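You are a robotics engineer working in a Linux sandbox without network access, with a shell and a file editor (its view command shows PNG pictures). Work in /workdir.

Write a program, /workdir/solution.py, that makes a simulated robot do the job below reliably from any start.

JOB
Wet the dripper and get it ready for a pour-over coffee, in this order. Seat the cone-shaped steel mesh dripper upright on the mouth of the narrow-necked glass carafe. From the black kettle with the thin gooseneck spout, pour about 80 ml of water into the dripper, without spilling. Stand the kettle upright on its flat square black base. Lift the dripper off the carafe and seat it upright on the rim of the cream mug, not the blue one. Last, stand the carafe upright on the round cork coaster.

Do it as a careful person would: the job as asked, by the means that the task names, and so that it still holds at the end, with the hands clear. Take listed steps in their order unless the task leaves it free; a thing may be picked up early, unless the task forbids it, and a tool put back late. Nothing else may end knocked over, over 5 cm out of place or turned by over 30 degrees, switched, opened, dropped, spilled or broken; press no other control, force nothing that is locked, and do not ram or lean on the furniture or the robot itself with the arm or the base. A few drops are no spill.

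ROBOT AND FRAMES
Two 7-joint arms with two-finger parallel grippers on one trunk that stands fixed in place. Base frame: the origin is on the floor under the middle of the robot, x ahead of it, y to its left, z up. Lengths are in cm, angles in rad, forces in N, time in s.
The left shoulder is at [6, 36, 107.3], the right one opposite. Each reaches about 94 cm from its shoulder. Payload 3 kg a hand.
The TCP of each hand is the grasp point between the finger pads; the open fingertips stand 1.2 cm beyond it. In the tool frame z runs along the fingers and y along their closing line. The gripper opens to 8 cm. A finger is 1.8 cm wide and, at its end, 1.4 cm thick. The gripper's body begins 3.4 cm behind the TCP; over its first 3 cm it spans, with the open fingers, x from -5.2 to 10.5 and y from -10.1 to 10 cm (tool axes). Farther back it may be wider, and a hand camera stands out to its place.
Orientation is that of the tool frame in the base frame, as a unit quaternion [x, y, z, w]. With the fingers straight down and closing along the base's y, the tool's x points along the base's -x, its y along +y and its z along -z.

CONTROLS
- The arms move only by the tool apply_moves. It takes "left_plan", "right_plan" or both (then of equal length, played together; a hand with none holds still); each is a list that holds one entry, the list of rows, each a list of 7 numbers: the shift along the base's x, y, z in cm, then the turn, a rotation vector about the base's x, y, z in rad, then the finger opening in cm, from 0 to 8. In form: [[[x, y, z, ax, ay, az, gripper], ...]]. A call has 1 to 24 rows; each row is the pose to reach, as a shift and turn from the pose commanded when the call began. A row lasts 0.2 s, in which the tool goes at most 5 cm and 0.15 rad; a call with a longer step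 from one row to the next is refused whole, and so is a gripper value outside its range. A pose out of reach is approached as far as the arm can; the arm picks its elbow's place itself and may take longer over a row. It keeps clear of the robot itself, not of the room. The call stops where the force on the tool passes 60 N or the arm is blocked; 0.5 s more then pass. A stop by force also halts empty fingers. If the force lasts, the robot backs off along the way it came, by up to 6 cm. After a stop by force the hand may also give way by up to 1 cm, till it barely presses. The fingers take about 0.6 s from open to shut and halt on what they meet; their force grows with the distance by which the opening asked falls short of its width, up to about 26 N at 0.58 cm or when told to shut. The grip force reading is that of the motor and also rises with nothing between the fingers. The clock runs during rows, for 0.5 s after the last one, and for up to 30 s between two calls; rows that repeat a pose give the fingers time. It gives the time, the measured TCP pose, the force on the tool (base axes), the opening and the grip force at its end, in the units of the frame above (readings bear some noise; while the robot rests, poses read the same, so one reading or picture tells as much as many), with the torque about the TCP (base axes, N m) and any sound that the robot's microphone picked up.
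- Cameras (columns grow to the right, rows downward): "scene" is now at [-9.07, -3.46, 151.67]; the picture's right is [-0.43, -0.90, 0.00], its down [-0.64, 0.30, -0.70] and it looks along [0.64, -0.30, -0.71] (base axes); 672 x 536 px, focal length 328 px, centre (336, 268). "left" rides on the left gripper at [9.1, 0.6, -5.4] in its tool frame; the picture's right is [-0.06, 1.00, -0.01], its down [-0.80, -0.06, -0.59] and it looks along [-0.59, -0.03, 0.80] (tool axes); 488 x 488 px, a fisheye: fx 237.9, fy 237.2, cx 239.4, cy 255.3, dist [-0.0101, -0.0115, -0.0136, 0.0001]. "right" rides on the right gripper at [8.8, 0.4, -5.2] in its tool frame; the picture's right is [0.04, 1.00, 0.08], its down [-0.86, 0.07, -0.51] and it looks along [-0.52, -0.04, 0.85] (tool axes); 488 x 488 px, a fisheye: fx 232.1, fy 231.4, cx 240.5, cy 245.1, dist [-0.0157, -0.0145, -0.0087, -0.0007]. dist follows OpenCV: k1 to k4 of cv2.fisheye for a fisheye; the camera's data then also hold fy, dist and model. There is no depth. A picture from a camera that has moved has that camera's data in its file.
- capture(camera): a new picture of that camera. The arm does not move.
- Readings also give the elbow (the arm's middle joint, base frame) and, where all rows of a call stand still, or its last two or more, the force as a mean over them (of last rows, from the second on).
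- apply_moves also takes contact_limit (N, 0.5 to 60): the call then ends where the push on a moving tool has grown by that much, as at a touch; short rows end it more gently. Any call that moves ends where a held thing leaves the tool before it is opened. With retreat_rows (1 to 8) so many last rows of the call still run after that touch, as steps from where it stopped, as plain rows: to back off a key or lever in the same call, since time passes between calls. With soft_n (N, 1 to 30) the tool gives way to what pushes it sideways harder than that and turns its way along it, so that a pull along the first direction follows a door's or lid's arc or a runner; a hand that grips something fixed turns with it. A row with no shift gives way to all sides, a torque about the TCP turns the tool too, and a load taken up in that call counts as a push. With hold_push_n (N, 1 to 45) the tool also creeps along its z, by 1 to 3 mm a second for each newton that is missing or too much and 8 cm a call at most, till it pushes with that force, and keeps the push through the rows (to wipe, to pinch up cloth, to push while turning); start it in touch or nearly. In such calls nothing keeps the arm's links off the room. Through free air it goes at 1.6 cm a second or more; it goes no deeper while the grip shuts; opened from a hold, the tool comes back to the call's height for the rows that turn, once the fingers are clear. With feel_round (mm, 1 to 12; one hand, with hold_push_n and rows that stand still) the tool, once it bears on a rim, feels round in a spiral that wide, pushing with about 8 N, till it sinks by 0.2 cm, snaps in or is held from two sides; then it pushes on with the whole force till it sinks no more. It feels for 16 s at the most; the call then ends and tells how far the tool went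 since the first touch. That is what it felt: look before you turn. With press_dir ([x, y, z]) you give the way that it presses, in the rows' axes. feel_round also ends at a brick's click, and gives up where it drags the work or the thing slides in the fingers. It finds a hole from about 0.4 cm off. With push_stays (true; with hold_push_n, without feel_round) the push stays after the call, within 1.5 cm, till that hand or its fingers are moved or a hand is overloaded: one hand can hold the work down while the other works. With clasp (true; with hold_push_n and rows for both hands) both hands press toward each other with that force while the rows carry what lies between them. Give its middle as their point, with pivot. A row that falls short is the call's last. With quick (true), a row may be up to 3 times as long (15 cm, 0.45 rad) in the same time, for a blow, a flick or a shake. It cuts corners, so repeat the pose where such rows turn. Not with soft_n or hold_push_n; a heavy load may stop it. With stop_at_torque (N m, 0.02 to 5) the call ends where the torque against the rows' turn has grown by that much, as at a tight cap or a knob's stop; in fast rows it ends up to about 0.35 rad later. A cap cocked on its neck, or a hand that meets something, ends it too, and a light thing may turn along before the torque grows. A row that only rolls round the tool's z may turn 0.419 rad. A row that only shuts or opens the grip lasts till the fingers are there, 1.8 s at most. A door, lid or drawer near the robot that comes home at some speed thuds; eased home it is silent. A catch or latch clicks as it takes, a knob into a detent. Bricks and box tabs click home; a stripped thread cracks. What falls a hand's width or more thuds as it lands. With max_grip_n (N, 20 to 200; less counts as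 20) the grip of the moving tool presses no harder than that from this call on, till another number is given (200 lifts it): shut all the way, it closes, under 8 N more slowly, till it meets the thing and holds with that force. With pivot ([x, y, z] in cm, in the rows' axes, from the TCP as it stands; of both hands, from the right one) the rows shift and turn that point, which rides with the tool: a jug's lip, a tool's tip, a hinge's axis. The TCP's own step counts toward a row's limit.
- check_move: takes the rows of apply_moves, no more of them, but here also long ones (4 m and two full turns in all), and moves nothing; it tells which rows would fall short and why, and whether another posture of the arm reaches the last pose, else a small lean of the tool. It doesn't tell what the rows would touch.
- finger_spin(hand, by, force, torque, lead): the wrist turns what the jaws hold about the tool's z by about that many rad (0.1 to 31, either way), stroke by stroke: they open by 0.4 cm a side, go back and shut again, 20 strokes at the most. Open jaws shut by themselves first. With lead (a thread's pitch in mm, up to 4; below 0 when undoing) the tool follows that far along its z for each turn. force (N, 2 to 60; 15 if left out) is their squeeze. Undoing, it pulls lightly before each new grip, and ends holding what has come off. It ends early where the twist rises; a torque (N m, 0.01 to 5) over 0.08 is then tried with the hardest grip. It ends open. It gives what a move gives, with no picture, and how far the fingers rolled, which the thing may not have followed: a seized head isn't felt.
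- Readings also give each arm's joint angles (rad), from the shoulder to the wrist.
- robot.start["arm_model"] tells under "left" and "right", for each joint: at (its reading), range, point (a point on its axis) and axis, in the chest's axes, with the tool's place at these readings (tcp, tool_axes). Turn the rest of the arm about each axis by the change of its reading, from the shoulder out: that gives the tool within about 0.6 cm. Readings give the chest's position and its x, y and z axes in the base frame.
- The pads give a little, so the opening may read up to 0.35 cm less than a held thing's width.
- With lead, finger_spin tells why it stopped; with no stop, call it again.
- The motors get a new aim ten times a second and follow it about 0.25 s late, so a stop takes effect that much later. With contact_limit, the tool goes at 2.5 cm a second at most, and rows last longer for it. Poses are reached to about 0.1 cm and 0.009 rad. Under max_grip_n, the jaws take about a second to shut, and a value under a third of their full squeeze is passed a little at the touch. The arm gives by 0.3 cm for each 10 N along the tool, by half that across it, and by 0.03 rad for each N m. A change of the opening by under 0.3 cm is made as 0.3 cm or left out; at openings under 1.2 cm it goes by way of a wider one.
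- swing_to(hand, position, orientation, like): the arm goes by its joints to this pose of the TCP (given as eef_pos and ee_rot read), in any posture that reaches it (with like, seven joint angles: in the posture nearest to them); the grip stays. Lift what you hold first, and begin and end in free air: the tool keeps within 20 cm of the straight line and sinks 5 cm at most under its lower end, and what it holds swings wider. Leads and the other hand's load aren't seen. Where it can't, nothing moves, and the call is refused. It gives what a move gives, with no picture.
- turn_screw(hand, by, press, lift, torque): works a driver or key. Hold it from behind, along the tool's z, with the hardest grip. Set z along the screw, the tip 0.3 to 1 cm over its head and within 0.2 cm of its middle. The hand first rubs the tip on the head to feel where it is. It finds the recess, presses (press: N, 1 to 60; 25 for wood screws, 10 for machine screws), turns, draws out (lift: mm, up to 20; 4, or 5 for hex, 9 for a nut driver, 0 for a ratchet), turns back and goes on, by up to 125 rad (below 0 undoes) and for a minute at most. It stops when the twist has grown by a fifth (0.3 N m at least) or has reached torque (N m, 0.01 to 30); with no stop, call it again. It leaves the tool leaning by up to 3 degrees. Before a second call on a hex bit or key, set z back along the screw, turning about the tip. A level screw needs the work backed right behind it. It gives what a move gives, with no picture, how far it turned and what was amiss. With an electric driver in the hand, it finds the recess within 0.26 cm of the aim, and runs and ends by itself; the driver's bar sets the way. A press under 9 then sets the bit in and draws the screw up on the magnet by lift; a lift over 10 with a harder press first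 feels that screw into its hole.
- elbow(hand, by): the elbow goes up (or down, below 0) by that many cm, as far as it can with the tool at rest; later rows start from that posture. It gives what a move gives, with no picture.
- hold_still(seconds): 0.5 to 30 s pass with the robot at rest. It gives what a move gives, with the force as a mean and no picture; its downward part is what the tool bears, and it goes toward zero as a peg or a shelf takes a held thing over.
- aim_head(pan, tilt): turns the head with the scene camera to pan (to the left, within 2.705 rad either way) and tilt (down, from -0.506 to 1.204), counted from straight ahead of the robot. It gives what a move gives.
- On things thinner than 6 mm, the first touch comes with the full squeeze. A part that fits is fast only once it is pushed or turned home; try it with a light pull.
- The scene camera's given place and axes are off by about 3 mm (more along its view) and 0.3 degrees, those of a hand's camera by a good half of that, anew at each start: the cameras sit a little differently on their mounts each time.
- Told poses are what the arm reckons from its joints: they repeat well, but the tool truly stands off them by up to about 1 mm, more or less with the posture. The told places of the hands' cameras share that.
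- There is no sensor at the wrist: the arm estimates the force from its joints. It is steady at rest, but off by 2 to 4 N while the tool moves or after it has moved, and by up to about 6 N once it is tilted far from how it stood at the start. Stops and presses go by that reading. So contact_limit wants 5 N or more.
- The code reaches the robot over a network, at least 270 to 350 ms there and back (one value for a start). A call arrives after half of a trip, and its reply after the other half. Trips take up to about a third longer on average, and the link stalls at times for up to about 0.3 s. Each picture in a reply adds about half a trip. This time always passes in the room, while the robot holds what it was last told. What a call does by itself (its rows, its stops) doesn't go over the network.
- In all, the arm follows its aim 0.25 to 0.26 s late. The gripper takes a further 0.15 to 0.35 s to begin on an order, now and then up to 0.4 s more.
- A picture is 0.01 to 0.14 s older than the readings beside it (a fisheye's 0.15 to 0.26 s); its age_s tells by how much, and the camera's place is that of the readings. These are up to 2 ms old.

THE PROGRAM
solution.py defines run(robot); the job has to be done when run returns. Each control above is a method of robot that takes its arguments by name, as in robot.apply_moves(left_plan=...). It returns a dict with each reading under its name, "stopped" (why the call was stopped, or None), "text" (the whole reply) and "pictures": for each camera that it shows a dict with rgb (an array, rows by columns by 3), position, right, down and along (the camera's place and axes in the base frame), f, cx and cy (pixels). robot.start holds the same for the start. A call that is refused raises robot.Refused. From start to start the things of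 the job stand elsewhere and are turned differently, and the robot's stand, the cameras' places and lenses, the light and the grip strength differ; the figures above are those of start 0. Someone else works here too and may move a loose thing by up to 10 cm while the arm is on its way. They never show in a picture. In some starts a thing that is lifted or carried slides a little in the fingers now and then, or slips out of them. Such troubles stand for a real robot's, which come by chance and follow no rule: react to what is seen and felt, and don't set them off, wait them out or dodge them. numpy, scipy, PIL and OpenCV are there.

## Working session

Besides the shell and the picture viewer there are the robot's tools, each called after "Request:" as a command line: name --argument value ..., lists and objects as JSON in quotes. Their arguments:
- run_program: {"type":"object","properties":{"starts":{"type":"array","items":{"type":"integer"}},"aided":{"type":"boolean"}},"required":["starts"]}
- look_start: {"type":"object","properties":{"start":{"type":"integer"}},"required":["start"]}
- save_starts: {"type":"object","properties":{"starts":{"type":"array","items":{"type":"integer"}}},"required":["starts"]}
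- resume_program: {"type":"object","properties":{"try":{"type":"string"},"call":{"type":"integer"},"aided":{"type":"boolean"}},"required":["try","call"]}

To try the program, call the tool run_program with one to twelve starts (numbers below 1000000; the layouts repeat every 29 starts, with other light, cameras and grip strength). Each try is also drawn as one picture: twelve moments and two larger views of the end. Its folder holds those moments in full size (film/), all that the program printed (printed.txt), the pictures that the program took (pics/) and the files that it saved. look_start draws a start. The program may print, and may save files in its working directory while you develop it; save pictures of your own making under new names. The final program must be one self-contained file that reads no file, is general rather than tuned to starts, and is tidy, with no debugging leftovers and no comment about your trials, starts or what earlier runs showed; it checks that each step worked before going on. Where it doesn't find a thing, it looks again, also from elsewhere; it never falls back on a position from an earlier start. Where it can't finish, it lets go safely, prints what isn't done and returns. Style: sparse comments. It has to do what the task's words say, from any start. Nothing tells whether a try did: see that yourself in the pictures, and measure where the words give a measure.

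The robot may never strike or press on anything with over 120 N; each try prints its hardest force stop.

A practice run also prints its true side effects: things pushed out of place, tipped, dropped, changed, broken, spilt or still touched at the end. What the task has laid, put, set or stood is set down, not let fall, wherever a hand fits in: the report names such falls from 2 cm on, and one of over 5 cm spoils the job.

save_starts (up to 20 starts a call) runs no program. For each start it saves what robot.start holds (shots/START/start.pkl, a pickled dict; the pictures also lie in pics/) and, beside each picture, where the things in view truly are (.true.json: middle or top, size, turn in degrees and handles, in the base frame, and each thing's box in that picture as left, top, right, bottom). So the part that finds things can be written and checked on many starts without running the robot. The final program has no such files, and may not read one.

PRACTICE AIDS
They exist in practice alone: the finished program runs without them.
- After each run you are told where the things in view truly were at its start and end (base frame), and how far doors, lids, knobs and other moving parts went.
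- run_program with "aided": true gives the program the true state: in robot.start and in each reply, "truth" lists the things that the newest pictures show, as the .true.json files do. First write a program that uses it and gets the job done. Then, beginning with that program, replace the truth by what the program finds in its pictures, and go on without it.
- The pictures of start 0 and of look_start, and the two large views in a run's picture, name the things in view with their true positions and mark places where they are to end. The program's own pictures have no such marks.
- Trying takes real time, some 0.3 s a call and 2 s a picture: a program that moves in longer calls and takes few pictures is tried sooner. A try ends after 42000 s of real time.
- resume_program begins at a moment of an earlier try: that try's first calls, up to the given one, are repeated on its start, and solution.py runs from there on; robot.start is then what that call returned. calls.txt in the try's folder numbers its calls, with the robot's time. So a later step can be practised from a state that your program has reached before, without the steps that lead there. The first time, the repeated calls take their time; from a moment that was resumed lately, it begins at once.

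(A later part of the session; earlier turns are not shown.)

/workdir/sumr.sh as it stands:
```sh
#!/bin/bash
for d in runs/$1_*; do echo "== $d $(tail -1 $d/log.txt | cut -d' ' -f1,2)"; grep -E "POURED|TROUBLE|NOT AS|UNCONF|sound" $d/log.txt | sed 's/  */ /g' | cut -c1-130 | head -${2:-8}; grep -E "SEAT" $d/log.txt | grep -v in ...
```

Request:
run_program --starts '[107,116,117,118,119,120,121,122,123,124,125,126]' --aided true

```text
start 107: the program ran to its end; ended at 411 s after 254 calls; force stops 0; side effects: none; picture: runs/016_start107/film.png
truly, at the start (base frame, cm): mesh coffee dripper middle [42.9, 7.9, 80.9], turned -132.0 degrees; carafe mouth top [49.3, -42.6, 94.6], turned -79.0 degrees; gooseneck kettle middle [56.2, -69.9, 84.5], turned -164.0 degrees; kettle base top [77.4, -74.3, 79.8], turned -96.0 degrees; cream mug rim top [53.0, -28.8, 86.9], turned -16.0 degrees; glass carafe middle [49.3, -42.6, 86.0], turned -79.0 degrees; coaster top [37.6, -29.8, 77.9], turned -4.0 degrees; press lever middle [69.2, -20.8, 102.4], turned to -0.0 degrees (shut 0.0, open 110.0); press piston middle [73.3, -14.7, 94.7], slid to -0.0 (shut -0.1, open 8.8); coffee tamper middle [41.7, -60.0, 79.6], turned -96.0 degrees; coffee leveller middle [38.2, -63.9, 79.6], turned -96.0 degrees; kettle lid middle [54.8, -70.3, 93.1], turned -164.0 degrees; brew cylinder middle [73.1, -15.0, 93.4], turned -124.0 degrees; tamping mat middle [40.3, -57.9, 77.4], turned -106.0 degrees; long spoon middle [42.1, -51.3, 77.9], turned -67.0 degrees; filter basket middle [72.6, -12.4, 89.1], turned 108.0 degrees
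truly, at the end (base frame, cm): mesh coffee dripper middle [52.0, -27.3, 90.6], turned 121.0 degrees; carafe mouth top [37.4, -29.8, 95.3], turned -80.0 degrees; gooseneck kettle middle [79.1, -74.8, 87.1], turned 168.0 degrees; kettle base top [77.4, -74.3, 79.8], turned -96.0 degrees; cream mug rim top [53.0, -28.8, 86.9], turned -16.0 degrees; glass carafe middle [37.4, -29.8, 86.6], turned -80.0 degrees; coaster top [37.6, -29.8, 77.9], turned -4.0 degrees; press lever middle [69.2, -20.8, 102.4], turned to -0.0 degrees (shut 0.0, open 110.0); mug middle [53.2, -30.7, 82.1], turned -86.0 degrees; cream pot lid middle [57.7, -49.5, 81.1], turned -110.0 degrees; coaster middle [37.6, -29.8, 77.5], turned -4.0 degrees
truly, parts that move: press lever turns from 0 (shut) to 110 (open) degrees: -0 at the start, -0 to -0 on the way, -0 at the end; press piston slides from -1 (shut) to 88 (open) mm: -0 at the start, -0 to -0 on the way, -0 at the end; kitchen scale tare button slides from 0 (shut) to 2 (open) mm: -0 at the start, -0 to -0 on the way, -0 at the end; temperature dial turns from 0 (shut) to 240 (open) degrees: 180 at the start, 180 to 180 on the way, 180 at the end; zip slider slides from 0 (shut) to 237 (open) mm: 0 at the start, 0 to 0 on the way, 0 at the end; kettle switch turns from 0 (shut) to 14 (open) degrees: 0 at the start, 0 to 0 on the way, 0 at the end; grinder knob turns from 0 (shut) to 60 (open) degrees: 0 at the start, 0 to 0 on the way, 0 at the end; case lid turns from 0 (shut) to 105 (open) degrees: -0 at the start, -0 to -0 on the way, -0 at the end
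Poured about 90 ml.
Done.

start 116: the program ran to its end; ended at 395 s after 258 calls; force stops 0; side effects: none; picture: runs/016_start116/film.png
truly, at the start (base frame, cm): mesh coffee dripper middle [47.4, 3.0, 81.1], turned -109.0 degrees; carafe mouth top [57.2, -35.2, 95.0], turned -81.0 degrees; gooseneck kettle middle [64.9, -61.0, 84.8], turned -139.0 degrees; kettle base top [87.9, -62.9, 80.0], turned -88.0 degrees; cream mug rim top [53.7, -21.4, 87.2], turned 1.0 degrees; glass carafe middle [57.2, -35.2, 86.2], turned -81.0 degrees; coaster top [43.2, -25.3, 78.1], turned -94.0 degrees; press lever middle [72.6, -9.2, 102.8], turned to -0.0 degrees (shut 0.0, open 110.0); press piston middle [75.7, -2.4, 95.1], slid to -0.0 (shut -0.1, open 8.9); brew cylinder middle [75.6, -2.8, 93.7], turned -114.0 degrees; kettle lid middle [63.8, -61.9, 93.4], turned -139.0 degrees; coffee tamper middle [50.0, -53.5, 80.1], turned -88.0 degrees; coffee leveller middle [47.3, -58.1, 79.6], turned -88.0 degrees; tamping mat middle [48.4, -52.0, 77.6], turned -98.0 degrees; long spoon middle [48.4, -46.0, 78.1], turned -48.0 degrees; filter basket middle [74.7, -0.3, 89.4], turned 117.0 degrees
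truly, at the end (base frame, cm): mesh coffee dripper middle [52.6, -20.5, 90.9], turned 134.0 degrees; carafe mouth top [43.0, -25.4, 95.6], turned -114.0 degrees; gooseneck kettle middle [89.2, -63.0, 87.4], turned 178.0 degrees; kettle base top [87.9, -62.9, 80.0], turned -88.0 degrees; cream mug rim top [53.7, -21.4, 87.2], turned 1.0 degrees; glass carafe middle [43.0, -25.4, 86.9], turned -114.0 degrees; coaster top [43.2, -25.3, 78.1], turned -94.0 degrees; coffee tamper middle [50.0, -53.5, 80.1], turned -88.0 degrees; mug middle [54.4, -23.2, 82.3], turned -69.0 degrees; long spoon middle [48.4, -46.0, 78.1], turned -48.0 degrees; tamping mat middle [48.4, -52.0, 77.6], turned -98.0 degrees; coffee leveller middle [47.3, -58.1, 79.6], turned -88.0 degrees; coaster middle [43.2, -25.3, 77.8], turned -94.0 degrees
truly, parts that move: press lever turns from 0 (shut) to 110 (open) degrees: -0 at the start, -0 to -0 on the way, -0 at the end; press piston slides from -1 (shut) to 89 (open) mm: -0 at the start, -0 to -0 on the way, -0 at the end; temperature dial turns from 0 (shut) to 240 (open) degrees: 180 at the start, 180 to 180 on the way, 180 at the end; grinder knob turns from 0 (shut) to 60 (open) degrees: 0 at the start, 0 to 0 on the way, 0 at the end; kettle switch turns from 0 (shut) to 14 (open) degrees: 0 at the start, 0 to 0 on the way, 0 at the end; zip slider slides from 0 (shut) to 239 (open) mm: 0 at the start, 0 to 0 on the way, 0 at the end
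Poured about 78 ml.
Done.

start 117: the program ran to its end; ended at 480 s after 297 calls; force stops 0; side effects: none; picture: runs/016_start117/film.png
truly, at the start (base frame, cm): mesh coffee dripper middle [48.8, 8.6, 78.0], turned 88.0 degrees; carafe mouth top [59.8, -27.5, 91.2], turned -95.0 degrees; gooseneck kettle middle [67.9, -53.0, 81.5], turned -138.0 degrees; kettle base top [90.3, -52.9, 76.9], turned -85.0 degrees; cream mug rim top [56.4, -14.6, 83.8], turned -16.0 degrees; glass carafe middle [59.8, -27.5, 82.9], turned -95.0 degrees; coaster top [46.3, -17.9, 75.0], turned -102.0 degrees; press lever middle [73.8, -1.0, 98.7], turned to -0.0 degrees (shut 0.0, open 110.0); press piston middle [77.0, 5.4, 91.3], slid to -0.0 (shut -0.1, open 8.5); brew cylinder middle [76.8, 5.0, 90.0], turned -117.0 degrees; filter basket middle [76.1, 7.5, 85.9], turned 115.0 degrees; lever espresso press middle [75.0, 1.3, 87.9], turned -117.0 degrees; coffee leveller middle [51.2, -50.1, 76.6], turned -85.0 degrees; kettle lid middle [66.9, -53.9, 89.7], turned -138.0 degrees; cut glass bowl middle [74.7, 2.8, 78.4], turned -85.0 degrees; coffee tamper middle [53.6, -45.0, 76.9], turned -85.0 degrees
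truly, at the end (base frame, cm): mesh coffee dripper middle [56.4, -12.9, 87.3], turned 91.0 degrees; carafe mouth top [46.3, -17.8, 91.8], turned -124.0 degrees; gooseneck kettle middle [91.5, -52.8, 83.9], turned -177.0 degrees; kettle base top [90.3, -52.9, 76.9], turned -85.0 degrees; cream mug rim top [56.3, -14.6, 83.8], turned -16.0 degrees; glass carafe middle [46.3, -17.8, 83.4], turned -124.0 degrees; coaster top [46.3, -17.9, 75.0], turned -102.0 degrees
truly, parts that move: press lever turns from 0 (shut) to 110 (open) degrees: -0 at the start, -0 to -0 on the way, -0 at the end; press piston slides from -1 (shut) to 85 (open) mm: -0 at the start, -0 to -0 on the way, -0 at the end; grinder knob turns from 0 (shut) to 60 (open) degrees: 0 at the start, 0 to 0 on the way, 0 at the end; temperature dial turns from 0 (shut) to 240 (open) degrees: 180 at the start, 180 to 180 on the way, 180 at the end; zip slider slides from 0 (shut) to 228 (open) mm: 0 at the start, 0 to 0 on the way, 0 at the end; kettle switch turns from 0 (shut) to 14 (open) degrees: 0 at the start, 0 to 0 on the way, 0 at the end
Trying to seat the dripper on the carafe: the dripper is no longer where it was.
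Poured about 80 ml.
Done.

start 118: the program ran to its end; ended at 431 s after 260 calls; force stops 0; side effects: none; picture: runs/016_start118/film.png
truly, at the start (base frame, cm): mesh coffee dripper middle [36.5, 18.1, 76.2], turned -117.0 degrees; carafe mouth top [51.7, -27.2, 89.3], turned -91.0 degrees; gooseneck kettle middle [60.9, -52.0, 79.7], turned -140.0 degrees; kettle base top [83.0, -51.7, 75.2], turned -85.0 degrees; cream mug rim top [51.8, -12.9, 82.0], turned -8.0 degrees; glass carafe middle [51.7, -27.2, 81.1], turned -91.0 degrees; coaster top [38.1, -7.9, 73.3], turned -25.0 degrees; press lever middle [65.6, -3.1, 96.7], turned to -0.0 degrees (shut 0.0, open 110.0); press piston middle [68.4, 3.5, 89.4], slid to -0.0 (shut -0.1, open 8.4); brew cylinder middle [68.3, 3.1, 88.1], turned -113.0 degrees; filter basket middle [67.4, 5.4, 84.1], turned 119.0 degrees; lever espresso press middle [66.7, -0.7, 86.1], turned -113.0 degrees; cut glass bowl middle [67.5, 3.3, 76.5], turned -85.0 degrees; rubber cup pad middle [68.1, 2.8, 73.6], turned -113.0 degrees; mill crank middle [83.2, 28.3, 87.9], turned to -0.0 degrees (shut 0.0, open 360.0); mug middle [61.6, 23.0, 77.4], turned -125.0 degrees
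truly, at the end (base frame, cm): mesh coffee dripper middle [51.1, -11.6, 85.5], turned 117.0 degrees; carafe mouth top [38.1, -7.9, 89.9], turned -101.0 degrees; gooseneck kettle middle [84.1, -51.8, 82.1], turned -177.0 degrees; cream mug rim top [51.8, -12.9, 82.0], turned -8.0 degrees; glass carafe middle [38.1, -7.9, 81.6], turned -101.0 degrees
truly, parts that move: press lever turns from 0 (shut) to 110 (open) degrees: -0 at the start, -0 to -0 on the way, -0 at the end; press piston slides from -1 (shut) to 84 (open) mm: -0 at the start, -0 to -0 on the way, -0 at the end; mill crank turns from 0 (shut) to 360 (open) degrees: -0 at the start, -0 to -0 on the way, -0 at the end; grinder knob turns from 0 (shut) to 60 (open) degrees: 0 at the start, 0 to 0 on the way, 0 at the end; zip slider slides from 0 (shut) to 226 (open) mm: 0 at the start, 0 to 0 on the way, 0 at the end; temperature dial turns from 0 (shut) to 240 (open) degrees: 180 at the start, 180 to 180 on the way, 180 at the end; kitchen scale tare button slides from 0 (shut) to 2 (open) mm: -0 at the start, -0 to -0 on the way, -0 at the end; kettle switch turns from 0 (shut) to 14 (open) degrees: 0 at the start, 0 to 0 on the way, 0 at the end
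Poured about 81 ml.
Done.

start 119: the program ran to its end; ended at 409 s after 263 calls; force stops 0; side effects: none; picture: runs/016_start119/film.png
truly, at the start (base frame, cm): mesh coffee dripper middle [37.5, 11.8, 80.1], turned 9.0 degrees; carafe mouth top [46.2, -30.2, 93.8], turned -96.0 degrees; gooseneck kettle middle [57.1, -55.5, 83.8], turned -136.0 degrees; kettle base top [79.8, -55.3, 79.1], turned -84.0 degrees; cream mug rim top [46.0, -14.0, 86.2], turned -25.0 degrees; glass carafe middle [46.2, -30.2, 85.2], turned -96.0 degrees; coaster top [34.8, -19.9, 77.1], turned -82.0 degrees; press lever middle [60.6, -5.1, 101.5], turned to -0.0 degrees (shut 0.0, open 110.0); press piston middle [63.3, 1.8, 93.9], slid to -0.0 (shut -0.1, open 8.7); brew cylinder middle [63.2, 1.4, 92.6], turned -112.0 degrees; kettle lid middle [56.0, -56.5, 92.2], turned -136.0 degrees; filter basket middle [62.2, 3.8, 88.3], turned 120.0 degrees; coffee tamper middle [41.8, -47.9, 79.2], turned -84.0 degrees; coffee leveller middle [39.4, -53.5, 78.6], turned -84.0 degrees; lever espresso press middle [61.6, -2.6, 90.4], turned -112.0 degrees; long spoon middle [41.2, -38.0, 77.2], turned -55.0 degrees
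truly, at the end (base frame, cm): mesh coffee dripper middle [45.8, -12.4, 89.8], turned 91.0 degrees; carafe mouth top [34.7, -20.0, 94.4], turned -96.0 degrees; gooseneck kettle middle [81.2, -55.4, 86.3], turned -180.0 degrees; cream mug rim top [46.0, -14.0, 86.2], turned -25.0 degrees; glass carafe middle [34.7, -20.0, 85.8], turned -96.0 degrees; coaster top [34.8, -19.9, 77.1], turned -82.0 degrees; coffee tamper middle [41.8, -47.9, 79.2], turned -84.0 degrees; long spoon middle [41.2, -38.0, 77.2], turned -55.0 degrees; cream pot lid middle [57.0, -30.0, 80.4], turned -68.0 degrees; press lever middle [60.6, -5.1, 101.5], turned to -0.0 degrees (shut 0.0, open 110.0); coffee leveller middle [39.4, -53.5, 78.6], turned -84.0 degrees; tamping mat middle [40.2, -47.2, 76.6], turned -94.0 degrees
truly, parts that move: press lever turns from 0 (shut) to 110 (open) degrees: -0 at the start, -0 to -0 on the way, -0 at the end; press piston slides from -1 (shut) to 87 (open) mm: -0 at the start, -0 to -0 on the way, -0 at the end; grinder knob turns from 0 (shut) to 60 (open) degrees: 0 at the start, 0 to 0 on the way, 0 at the end; mill crank turns from 0 (shut) to 360 (open) degrees: -0 at the start, -0 to -0 on the way, -0 at the end; zip slider slides from 0 (shut) to 236 (open) mm: 0 at the start, 0 to 0 on the way, 0 at the end; kettle switch turns from 0 (shut) to 14 (open) degrees: 0 at the start, 0 to 0 on the way, 0 at the end; temperature dial turns from 0 (shut) to 240 (open) degrees: 180 at the start, 180 to 180 on the way, 180 at the end; kitchen scale tare button slides from 0 (shut) to 2 (open) mm: -0 at the start, -0 to -0 on the way, -0 at the end
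Poured about 81 ml.
Done.

start 120: the program ran to its end; ended at 512 s after 302 calls; force stops 0; side effects: none; picture: runs/016_start120/film.png
truly, at the start (base frame, cm): mesh coffee dripper middle [39.5, -3.5, 77.8], turned 27.0 degrees; carafe mouth top [45.3, -42.4, 91.3], turned -97.0 degrees; gooseneck kettle middle [47.6, -70.8, 81.4], turned -149.0 degrees; kettle base top [70.4, -75.1, 76.8], turned -97.0 degrees; cream mug rim top [45.0, -31.2, 83.7], turned -44.0 degrees; glass carafe middle [45.3, -42.4, 82.8], turned -97.0 degrees; coaster top [32.9, -30.6, 74.8], turned -91.0 degrees; press lever middle [62.8, -22.7, 98.9], turned to -0.0 degrees (shut 0.0, open 110.0); press piston middle [67.0, -16.7, 91.4], slid to -0.0 (shut -0.1, open 8.6); brew cylinder middle [66.7, -17.1, 90.0], turned -124.0 degrees; kettle lid middle [46.4, -71.6, 89.7], turned -149.0 degrees; filter basket middle [66.3, -14.5, 85.9], turned 107.0 degrees; lever espresso press middle [64.4, -20.6, 87.9], turned -125.0 degrees; cut glass bowl middle [66.0, -16.7, 78.2], turned -97.0 degrees; coffee tamper middle [35.6, -60.7, 76.9], turned -97.0 degrees; mug middle [44.3, -32.9, 79.0], turned -114.0 degrees
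truly, at the end (base frame, cm): mesh coffee dripper middle [45.2, -29.6, 87.3], turned 77.0 degrees; carafe mouth top [32.9, -30.6, 91.9], turned -106.0 degrees; gooseneck kettle middle [71.4, -75.6, 83.9], turned 164.0 degrees; kettle base top [70.4, -75.1, 76.8], turned -97.0 degrees; cream mug rim top [45.0, -31.2, 83.7], turned -44.0 degrees; glass carafe middle [32.9, -30.6, 83.4], turned -106.0 degrees; coaster top [32.9, -30.6, 74.8], turned -91.0 degrees; press lever middle [62.8, -22.7, 98.9], turned to -0.0 degrees (shut 0.0, open 110.0); mug middle [44.3, -32.9, 79.0], turned -114.0 degrees; press piston middle [67.0, -16.7, 91.4], slid to -0.0 (shut -0.1, open 8.6)
truly, parts that move: press lever turns from 0 (shut) to 110 (open) degrees: -0 at the start, -0 to -0 on the way, -0 at the end; press piston slides from -1 (shut) to 86 (open) mm: -0 at the start, -0 to -0 on the way, -0 at the end; mill crank turns from 0 (shut) to 360 (open) degrees: -0 at the start, -0 to -0 on the way, -0 at the end; kitchen scale tare button slides from 0 (shut) to 2 (open) mm: -0 at the start, -0 to -0 on the way, -0 at the end; case lid turns from 0 (shut) to 105 (open) degrees: -0 at the start, -0 to -0 on the way, -0 at the end; zip slider slides from 0 (shut) to 232 (open) mm: 0 at the start, 0 to 0 on the way, 0 at the end; kettle switch turns from 0 (shut) to 14 (open) degrees: 0 at the start, 0 to 0 on the way, 0 at the end; temperature dial turns from 0 (shut) to 240 (open) degrees: 180 at the start, 180 to 180 on the way, 180 at the end
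Trying to pour the water: the right hand could not get to [ 43. -69. 104.] (stopped in row 4 (left hand): the arm was blocked (arm near the other arm); the commanded pose is now the measured one).
Poured about 78 ml.
Done.

start 121: the program ran to its end; ended at 398 s after 272 calls; force stops 0; side effects: none; picture: runs/016_start121/film.png
truly, at the start (base frame, cm): mesh coffee dripper middle [40.5, 6.4, 76.3], turned -136.0 degrees; carafe mouth top [52.2, -35.5, 89.5], turned -80.0 degrees; gooseneck kettle middle [61.7, -59.8, 79.9], turned -130.0 degrees; kettle base top [83.7, -62.1, 75.3], turned -86.0 degrees; cream mug rim top [53.0, -21.9, 82.2], turned -18.0 degrees; glass carafe middle [52.2, -35.5, 81.2], turned -80.0 degrees; coaster top [38.9, -29.1, 73.4], turned 99.0 degrees; press lever middle [67.0, -13.0, 96.9], turned to -0.0 degrees (shut 0.0, open 110.0); kettle lid middle [60.8, -60.9, 88.0], turned -130.0 degrees; press piston middle [69.8, -6.5, 89.6], slid to -0.0 (shut -0.1, open 8.4); brew cylinder middle [69.7, -6.8, 88.3], turned -114.0 degrees; mug middle [53.1, -23.8, 77.5], turned -88.0 degrees; coffee leveller middle [44.9, -58.8, 75.0], turned -86.0 degrees; coffee tamper middle [47.3, -53.8, 75.4], turned -86.0 degrees
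truly, at the end (base frame, cm): mesh coffee dripper middle [52.0, -20.8, 85.7], turned 131.0 degrees; carafe mouth top [38.8, -29.1, 90.1], turned -90.0 degrees; gooseneck kettle middle [84.7, -62.2, 82.3], turned 175.0 degrees; cream mug rim top [53.0, -21.9, 82.2], turned -18.0 degrees; glass carafe middle [38.8, -29.1, 81.8], turned -90.0 degrees; coaster top [38.9, -29.1, 73.4], turned 99.0 degrees; press lever middle [67.0, -13.0, 96.9], turned to -0.0 degrees (shut 0.0, open 110.0)
truly, parts that move: press lever turns from 0 (shut) to 110 (open) degrees: -0 at the start, -0 to -0 on the way, -0 at the end; press piston slides from -1 (shut) to 84 (open) mm: -0 at the start, -0 to -0 on the way, -0 at the end; mill crank turns from 0 (shut) to 360 (open) degrees: -0 at the start, -0 to -0 on the way, -0 at the end; zip slider slides from 0 (shut) to 227 (open) mm: 0 at the start, 0 to 0 on the way, 0 at the end; temperature dial turns from 0 (shut) to 240 (open) degrees: 180 at the start, 180 to 180 on the way, 180 at the end; grinder knob turns from 0 (shut) to 60 (open) degrees: 0 at the start, 0 to 0 on the way, 0 at the end; kitchen scale tare button slides from 0 (shut) to 2 (open) mm: -0 at the start, -0 to -0 on the way, -0 at the end; kettle switch turns from 0 (shut) to 14 (open) degrees: 0 at the start, 0 to 0 on the way, 0 at the end
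Poured about 82 ml.
Done.

start 122: the program ran to its end; ended at 474 s after 302 calls; force stops 0; side effects: kettle dial was changed; picture: runs/016_start122/film.png
truly, at the start (base frame, cm): mesh coffee dripper middle [44.7, -6.4, 78.7], turned 3.0 degrees; carafe mouth top [53.7, -35.3, 92.2], turned -86.0 degrees; gooseneck kettle middle [59.9, -61.7, 82.3], turned -143.0 degrees; kettle base top [82.5, -64.4, 77.7], turned -92.0 degrees; cream mug rim top [53.0, -19.8, 84.6], turned -7.0 degrees; glass carafe middle [53.7, -35.3, 83.7], turned -86.0 degrees; coaster top [42.6, -27.1, 75.7], turned -25.0 degrees; press lever middle [70.4, -12.8, 99.8], turned to -0.0 degrees (shut 0.0, open 110.0); kettle lid middle [58.8, -62.6, 90.6], turned -143.0 degrees; coffee leveller middle [43.4, -57.3, 77.3], turned -92.0 degrees; press piston middle [74.0, -6.5, 92.3], slid to -0.0 (shut -0.1, open 8.6); coffee tamper middle [46.5, -52.4, 77.7], turned -92.0 degrees; brew cylinder middle [73.8, -6.8, 90.9], turned -119.0 degrees; tamping mat middle [45.0, -51.2, 75.3], turned -102.0 degrees; long spoon middle [45.4, -45.2, 75.8], turned -52.0 degrees; used tissue middle [39.0, -66.7, 76.0], its own corners [[45.8, -67.3, 75.5], [39.1, -61.8, 76.0], [32.4, -65.7, 75.2], [38.9, -71.2, 76.4]], 70% lying open
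truly, at the end (base frame, cm): mesh coffee dripper middle [53.7, -18.7, 88.2], turned 63.0 degrees; carafe mouth top [42.4, -27.4, 92.8], turned -96.0 degrees; gooseneck kettle middle [83.6, -64.3, 84.8], turned 176.0 degrees; kettle base top [82.5, -64.4, 77.7], turned -92.0 degrees; cream mug rim top [52.9, -19.8, 84.6], turned -7.0 degrees; glass carafe middle [42.4, -27.4, 84.3], turned -96.0 degrees; coaster top [42.6, -27.1, 75.7], turned -25.0 degrees; press lever middle [70.4, -12.8, 99.8], turned to -0.0 degrees (shut 0.0, open 110.0)
truly, parts that move: press lever turns from 0 (shut) to 110 (open) degrees: -0 at the start, -0 to -0 on the way, -0 at the end; press piston slides from -1 (shut) to 86 (open) mm: -0 at the start, -0 to -0 on the way, -0 at the end; zip slider slides from 0 (shut) to 232 (open) mm: 0 at the start, 0 to 0 on the way, 0 at the end; temperature dial turns from 0 (shut) to 240 (open) degrees: 180 at the start, 180 to 192.3 on the way, 192.3 at the end; grinder knob turns from 0 (shut) to 60 (open) degrees: 0 at the start, 0 to 0 on the way, 0 at the end; kettle switch turns from 0 (shut) to 14 (open) degrees: 0 at the start, 0 to 0 on the way, 0 at the end; case lid turns from 0 (shut) to 105 (open) degrees: -0 at the start, -0 to -0 on the way, -0 at the end
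Poured about 79 ml.
Trying to seat the dripper on the cream mug: the dripper is no longer where it was.
Done.

start 123: the program ran to its end; ended at 412 s after 270 calls; force stops 0; side effects: none; picture: runs/016_start123/film.png
truly, at the start (base frame, cm): mesh coffee dripper middle [42.4, 12.5, 77.6], turned -137.0 degrees; carafe mouth top [52.9, -30.0, 90.8], turned -80.0 degrees; gooseneck kettle middle [62.8, -55.0, 81.1], turned -136.0 degrees; kettle base top [84.8, -56.4, 76.6], turned -86.0 degrees; cream mug rim top [52.7, -15.6, 83.4], turned -12.0 degrees; glass carafe middle [52.9, -30.0, 82.5], turned -80.0 degrees; coaster top [41.6, -17.8, 74.7], turned -32.0 degrees; press lever middle [68.4, -7.2, 98.2], turned to -0.0 degrees (shut 0.0, open 110.0); kettle lid middle [61.8, -56.0, 89.3], turned -136.0 degrees; press piston middle [71.3, -0.7, 90.9], slid to -0.0 (shut -0.1, open 8.4); brew cylinder middle [71.2, -1.0, 89.6], turned -114.0 degrees; filter basket middle [70.3, 1.4, 85.5], turned 117.0 degrees; lever espresso press middle [69.5, -4.8, 87.5], turned -115.0 degrees; coffee leveller middle [46.0, -53.1, 76.4], turned -86.0 degrees; coffee tamper middle [48.6, -47.8, 76.5], turned -86.0 degrees; mug middle [53.0, -17.4, 78.8], turned -82.0 degrees
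truly, at the end (base frame, cm): mesh coffee dripper middle [51.6, -14.5, 86.9], turned 135.0 degrees; carafe mouth top [41.6, -17.7, 91.4], turned -90.0 degrees; gooseneck kettle middle [86.0, -56.4, 83.6], turned -180.0 degrees; cream mug rim top [52.7, -15.5, 83.4], turned -12.0 degrees; glass carafe middle [41.6, -17.7, 83.1], turned -90.0 degrees; coaster top [41.6, -17.8, 74.7], turned -32.0 degrees
truly, parts that move: press lever turns from 0 (shut) to 110 (open) degrees: -0 at the start, -0 to -0 on the way, -0 at the end; press piston slides from -1 (shut) to 84 (open) mm: -0 at the start, -0 to -0 on the way, -0 at the end; mill crank turns from 0 (shut) to 360 (open) degrees: -0 at the start, -0 to -0 on the way, -0 at the end; zip slider slides from 0 (shut) to 227 (open) mm: 0 at the start, 0 to 0 on the way, 0 at the end; grinder knob turns from 0 (shut) to 60 (open) degrees: 0 at the start, 0 to 0 on the way, 0 at the end; temperature dial turns from 0 (shut) to 240 (open) degrees: 180 at the start, 180 to 180 on the way, 180 at the end; kitchen scale tare button slides from 0 (shut) to 2 (open) mm: -0 at the start, -0 to -0 on the way, -0 at the end; kettle switch turns from 0 (shut) to 14 (open) degrees: 0 at the start, 0 to 0 on the way, 0 at the end
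Poured about 80 ml.
Done.

start 124: the program ran to its end; ended at 404 s after 253 calls; force stops 0; side effects: none; picture: runs/016_start124/film.png
truly, at the start (base frame, cm): mesh coffee dripper middle [41.3, 7.8, 76.5], turned -10.0 degrees; carafe mouth top [47.2, -38.2, 89.7], turned -112.0 degrees; gooseneck kettle middle [53.9, -63.6, 80.0], turned -145.0 degrees; kettle base top [74.9, -67.5, 75.4], turned -93.0 degrees; cream mug rim top [40.8, -9.9, 82.3], turned -65.0 degrees; glass carafe middle [47.2, -38.2, 81.4], turned -112.0 degrees; coaster top [36.0, -28.6, 73.6], turned -75.0 degrees; press lever middle [63.9, -16.5, 97.2], turned to -0.0 degrees (shut 0.0, open 110.0); press piston middle [67.5, -10.4, 89.8], slid to -0.0 (shut -0.1, open 8.5); brew cylinder middle [67.3, -10.7, 88.5], turned -120.0 degrees; kettle lid middle [52.7, -64.4, 88.2], turned -145.0 degrees; filter basket middle [66.8, -8.2, 84.4], turned 111.0 degrees; mug middle [39.5, -11.1, 77.6], turned -135.0 degrees; lever espresso press middle [65.3, -14.3, 86.5], turned -121.0 degrees; cream pot lid middle [54.4, -46.3, 76.7], turned -108.0 degrees; coffee tamper middle [39.6, -55.1, 75.5], turned -93.0 degrees
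truly, at the end (base frame, cm): mesh coffee dripper middle [40.1, -8.3, 85.8], turned 108.0 degrees; carafe mouth top [35.9, -28.6, 90.3], turned -113.0 degrees; gooseneck kettle middle [75.9, -67.5, 82.5], turned 171.0 degrees; kettle base top [74.8, -67.5, 75.4], turned -93.0 degrees; cream mug rim top [40.7, -9.9, 82.3], turned -65.0 degrees; glass carafe middle [35.9, -28.6, 82.0], turned -113.0 degrees; coaster top [36.0, -28.6, 73.6], turned -75.0 degrees; press lever middle [63.9, -16.5, 97.2], turned to -0.0 degrees (shut 0.0, open 110.0)
truly, parts that move: press lever turns from 0 (shut) to 110 (open) degrees: -0 at the start, -0 to -0 on the way, -0 at the end; press piston slides from -1 (shut) to 85 (open) mm: -0 at the start, -0 to -0 on the way, -0 at the end; mill crank turns from 0 (shut) to 360 (open) degrees: -0 at the start, -0 to -0 on the way, -0 at the end; zip slider slides from 0 (shut) to 228 (open) mm: 0 at the start, 0 to 0 on the way, 0 at the end; case lid turns from 0 (shut) to 105 (open) degrees: -0 at the start, -0 to -0 on the way, -0 at the end; temperature dial turns from 0 (shut) to 240 (open) degrees: 180 at the start, 180 to 180.3 on the way, 180.3 at the end; kettle switch turns from 0 (shut) to 14 (open) degrees: 0 at the start, 0 to 0 on the way, 0 at the end; kitchen scale tare button slides from 0 (shut) to 2 (open) mm: -0 at the start, -0 to -0 on the way, -0 at the end
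Poured about 79 ml.
Done.

start 125: the program ran to its end; ended at 397 s after 264 calls; force stops 0; side effects: none; picture: runs/016_start125/film.png
truly, at the start (base frame, cm): mesh coffee dripper middle [46.9, 8.0, 76.4], turned 88.0 degrees; carafe mouth top [56.2, -34.2, 89.5], turned -100.0 degrees; gooseneck kettle middle [64.8, -60.5, 79.9], turned -152.0 degrees; kettle base top [86.1, -60.8, 75.3], turned -86.0 degrees; cream mug rim top [53.1, -22.1, 82.2], turned -8.0 degrees; glass carafe middle [56.2, -34.2, 81.2], turned -100.0 degrees; coaster top [43.5, -26.5, 73.4], turned -90.0 degrees; press lever middle [69.8, -11.6, 97.0], turned to -0.0 degrees (shut 0.0, open 110.0); press piston middle [72.7, -5.1, 89.6], slid to -0.0 (shut -0.1, open 8.4); brew cylinder middle [72.6, -5.5, 88.3], turned -114.0 degrees; filter basket middle [71.7, -3.1, 84.2], turned 117.0 degrees; lever espresso press middle [70.9, -9.3, 86.3], turned -115.0 degrees; mug middle [66.3, 14.7, 77.5], turned -126.0 degrees; mug middle [53.4, -23.9, 77.5], turned -78.0 degrees; cut glass bowl middle [71.8, -5.2, 76.7], turned -86.0 degrees; rubber cup pad middle [72.4, -5.8, 73.7], turned -115.0 degrees
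truly, at the end (base frame, cm): mesh coffee dripper middle [52.9, -20.6, 85.7], turned 90.0 degrees; carafe mouth top [43.6, -26.4, 90.1], turned -110.0 degrees; gooseneck kettle middle [87.6, -60.8, 82.3], turned 178.0 degrees; kettle base top [86.1, -60.8, 75.3], turned -86.0 degrees; cream mug rim top [53.1, -22.1, 82.2], turned -8.0 degrees; glass carafe middle [43.6, -26.4, 81.8], turned -110.0 degrees; coaster top [43.5, -26.5, 73.5], turned -90.0 degrees
truly, parts that move: press lever turns from 0 (shut) to 110 (open) degrees: -0 at the start, -0 to -0 on the way, -0 at the end; press piston slides from -1 (shut) to 84 (open) mm: -0 at the start, -0 to -0 on the way, -0 at the end; mill crank turns from 0 (shut) to 360 (open) degrees: -0 at the start, -0 to -0 on the way, -0 at the end; zip slider slides from 0 (shut) to 227 (open) mm: 0 at the start, 0 to 0 on the way, 0 at the end; temperature dial turns from 0 (shut) to 240 (open) degrees: 180 at the start, 180 to 180 on the way, 180 at the end; grinder knob turns from 0 (shut) to 60 (open) degrees: 0 at the start, 0 to 0 on the way, 0 at the end; kitchen scale tare button slides from 0 (shut) to 2 (open) mm: -0 at the start, -0 to -0 on the way, -0 at the end; kettle switch turns from 0 (shut) to 14 (open) degrees: 0 at the start, 0 to 0 on the way, 0 at the end
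Poured about 78 ml.
Done.

start 126: the program ran to its end; ended at 466 s after 294 calls; force stops 0; side effects: none; picture: runs/016_start126/film.png
truly, at the start (base frame, cm): mesh coffee dripper middle [33.8, 12.1, 79.2], turned -101.0 degrees; carafe mouth top [43.8, -28.0, 92.9], turned -100.0 degrees; gooseneck kettle middle [49.1, -56.7, 82.9], turned -150.0 degrees; kettle base top [72.0, -58.3, 78.1], turned -91.0 degrees; cream mug rim top [34.5, -4.7, 85.2], turned -92.0 degrees; glass carafe middle [43.8, -28.0, 84.3], turned -100.0 degrees; coaster top [31.7, -18.2, 76.2], turned -10.0 degrees; press lever middle [59.4, -6.0, 100.6], turned to -0.0 degrees (shut 0.0, open 110.0); press piston middle [63.0, 0.5, 93.0], slid to -0.0 (shut -0.1, open 8.7); brew cylinder middle [62.8, 0.1, 91.6], turned -119.0 degrees; filter basket middle [62.1, 2.7, 87.4], turned 113.0 degrees; kettle lid middle [47.9, -57.5, 91.3], turned -150.0 degrees; lever espresso press middle [60.7, -3.7, 89.5], turned -120.0 degrees; cut glass bowl middle [62.0, 0.5, 79.4], turned -91.0 degrees; mug middle [32.7, -5.3, 80.4], turned -162.0 degrees; rubber cup pad middle [62.6, -0.2, 76.4], turned -120.0 degrees
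truly, at the end (base frame, cm): mesh coffee dripper middle [32.9, -4.2, 88.9], turned 169.0 degrees; carafe mouth top [31.7, -18.2, 93.5], turned -100.0 degrees; gooseneck kettle middle [73.1, -58.4, 85.4], turned 176.0 degrees; kettle base top [72.0, -58.3, 78.1], turned -91.0 degrees; cream mug rim top [34.5, -4.7, 85.2], turned -92.0 degrees; glass carafe middle [31.7, -18.2, 84.9], turned -100.0 degrees; coaster top [31.7, -18.2, 76.2], turned -10.0 degrees; press lever middle [59.4, -6.0, 100.6], turned to -0.0 degrees (shut 0.0, open 110.0); cream pot lid middle [56.6, -38.8, 79.5], turned -104.0 degrees; coffee tamper middle [35.4, -47.2, 78.2], turned -91.0 degrees; long spoon middle [34.5, -36.4, 76.3], turned -60.0 degrees; kettle lid middle [71.6, -58.3, 93.9], turned 176.0 degrees; coffee leveller middle [32.2, -51.4, 77.7], turned -91.0 degrees
truly, parts that move: press lever turns from 0 (shut) to 110 (open) degrees: -0 at the start, -0 to -0 on the way, -0 at the end; press piston slides from -1 (shut) to 87 (open) mm: -0 at the start, -0 to -0 on the way, -0 at the end; grinder knob turns from 0 (shut) to 60 (open) degrees: 0 at the start, 0 to 0 on the way, 0 at the end; temperature dial turns from 0 (shut) to 240 (open) degrees: 180 at the start, 180 to 180 on the way, 180 at the end; mill crank turns from 0 (shut) to 360 (open) degrees: -0 at the start, -0 to -0 on the way, -0 at the end; case lid turns from 0 (shut) to 105 (open) degrees: -0 at the start, -0 to -0 on the way, -0 at the end; zip slider slides from 0 (shut) to 236 (open) mm: 0 at the start, 0 to 0 on the way, 0 at the end; kettle switch turns from 0 (shut) to 14 (open) degrees: 0 at the start, 0 to 0 on the way, 0 at the end
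Poured about 80 ml.
Done.
```

```bash
cd /workdir && ./sumr.sh 016
```

```text
== runs/016_start107 #252 401s
#165 243s POURED 90.14 [91. 90. 90.] gauge 1.45 0.21 36.00
car:0.15 car:0.16 bas:0.45 mug:0.24 coa:0.21 bas:0.47 mug:0.24 coa:0.20 
== runs/016_start116 #256 390s
#169 238s POURED 78.34 [80. 78. 79. 78.] gauge 1.84 0.24 35.43
car:0.03 car:0.05 bas:0.08 mug:0.18 coa:0.20 bas:0.09 mug:0.20 coa:0.20 
== runs/016_start117 #295 475s
#34 76s UNCONFIRMED dripper [-6.64 -1.9 0.05] q0.99 [-6.67 -1.85 0.05] q0.15
#34 76s TROUBLE still_there the dripper is no longer where it was
#42 94s UNCONFIRMED dripper [-6.64 -1.9 0.05] q0.99 [-6.81 -1.96 0.05] q0.03
#209 321s POURED 80.36 [81. 80. 80.] gauge 1.49 0.31 31.93
car:0.34 car:0.05 car:0.02 bas:0.28 mug:0.12 coa:0.08 bas:0.18 mug:0.11 coa:0.08 
== runs/016_start118 #258 426s
#172 265s POURED 81.46 [81. 81. 81.] gauge 1.98 0.24 42.35
car:0.08 car:0.07 bas:0.27 mug:0.06 coa:0.04 bas:0.39 mug:0.06 coa:0.01 
== runs/016_start119 #261 404s
#174 248s POURED 80.89 [82. 81. 81.] gauge 1.73 0.24 42.45
car:0.27 car:0.25 bas:0.06 mug:0.05 coa:0.24 bas:0.06 mug:0.02 coa:0.18 
== runs/016_start120 #300 506s
#88 178s TROUBLE pour the right hand could not get to [ 43. -69. 104.] (stopped in row 4 (left hand): the arm was blocked (arm nea
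#119 237s UNCONFIRMED kettle [0.82 0.64 0.13] q0.94 [-0.08 -0.06 0.13] q0.96
#213 347s POURED 77.96 [78. 78. 78.] gauge 1.76 0.35 37.72
#265 446s UNCONFIRMED carafe [-0.02 0.01 0.02] q0.67 [-0.03 -0. 0.02] q0.49
car:0.08 car:0.09 car:0.08 bas:0.52 mug:0.13 coa:0.20 bas:0.53 mug:0.14 coa:0.23 
== runs/016_start121 #270 394s
#183 242s POURED 81.90 [84. 82. 82. 82.] gauge 1.21 0.24 43.57
car:0.22 car:0.21 bas:0.36 mug:0.06 coa:0.09 bas:0.39 mug:0.02 coa:0.08 
== runs/016_start122 #300 469s
#176 246s POURED 78.72 [79. 79. 79.] gauge 1.61 0.27 44.52
#201 298s UNCONFIRMED dripper [ 0.09 -0.14 -0.26] q0.58 [-0.03 0.29 -0.26] q0.24
#201 298s TROUBLE still_there the dripper is no longer where it was
car:0.29 car:0.31 bas:0.41 mug:0.54 mug:0.41 coa:0.38 bas:0.34 mug:0.43 coa:0.40 
== runs/016_start123 #268 408s
#181 247s POURED 80.05 [80. 79. 80.] gauge 1.73 0.24 42.41
car:0.03 car:0.06 bas:0.18 mug:0.16 coa:0.09 bas:0.20 mug:0.16 coa:0.11 
== runs/016_start124 #251 399s
#164 242s POURED 79.17 [80. 79. 79.] gauge 1.55 0.26 51.68
car:0.23 car:0.17 bas:0.30 mug:0.28 coa:0.23 bas:0.33 mug:0.24 coa:0.19 
== runs/016_start125 #262 392s
#175 239s POURED 78.09 [79. 78. 78.] gauge 1.94 0.25 40.85
car:0.09 car:0.08 bas:0.11 mug:0.15 coa:0.07 bas:0.14 mug:0.12 coa:0.05 
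== runs/016_start126 #292 460s
#168 244s POURED 80.15 [81. 80. 80.] gauge 1.83 0.23 45.40
#207 319s NOT AS NOTED
#218 337s NOT AS NOTED
car:0.24 car:0.22 bas:0.31 mug:0.44 mug:0.17 coa:0.02 bas:0.34 mug:0.17 coa:0.06 
```

```bash
cd /workdir && ls && wc -l p1_vision.py p2_arm.py p3_job.py hooks.py dev.py
```

```text
D.py
__pycache__
body.py
cam.py
data.py
dev.py
ed.py
hooks.py
lay.py
lib0.py
mk.sh
mont.py
p1_vision.py
p2_arm.py
p3_job.py
pics
runs
shots
sol_dev_012.py
solution.py
start0
sumr.sh
t1.py
t10.py
t11.py
t12.py
t13.py
t14.py
t15.py
t16.py
t17.py
t18.py
t19.py
t2.py
t20.py
t21.py
t22.py
t23.py
t24.py
t3.py
t4.py
t5.py
t6.py
t7.py
t8.py
t9.py
tab.py
v.py
  637 p1_vision.py
  131 p2_arm.py
  594 p3_job.py
   41 hooks.py
   44 dev.py
 1447 total
```

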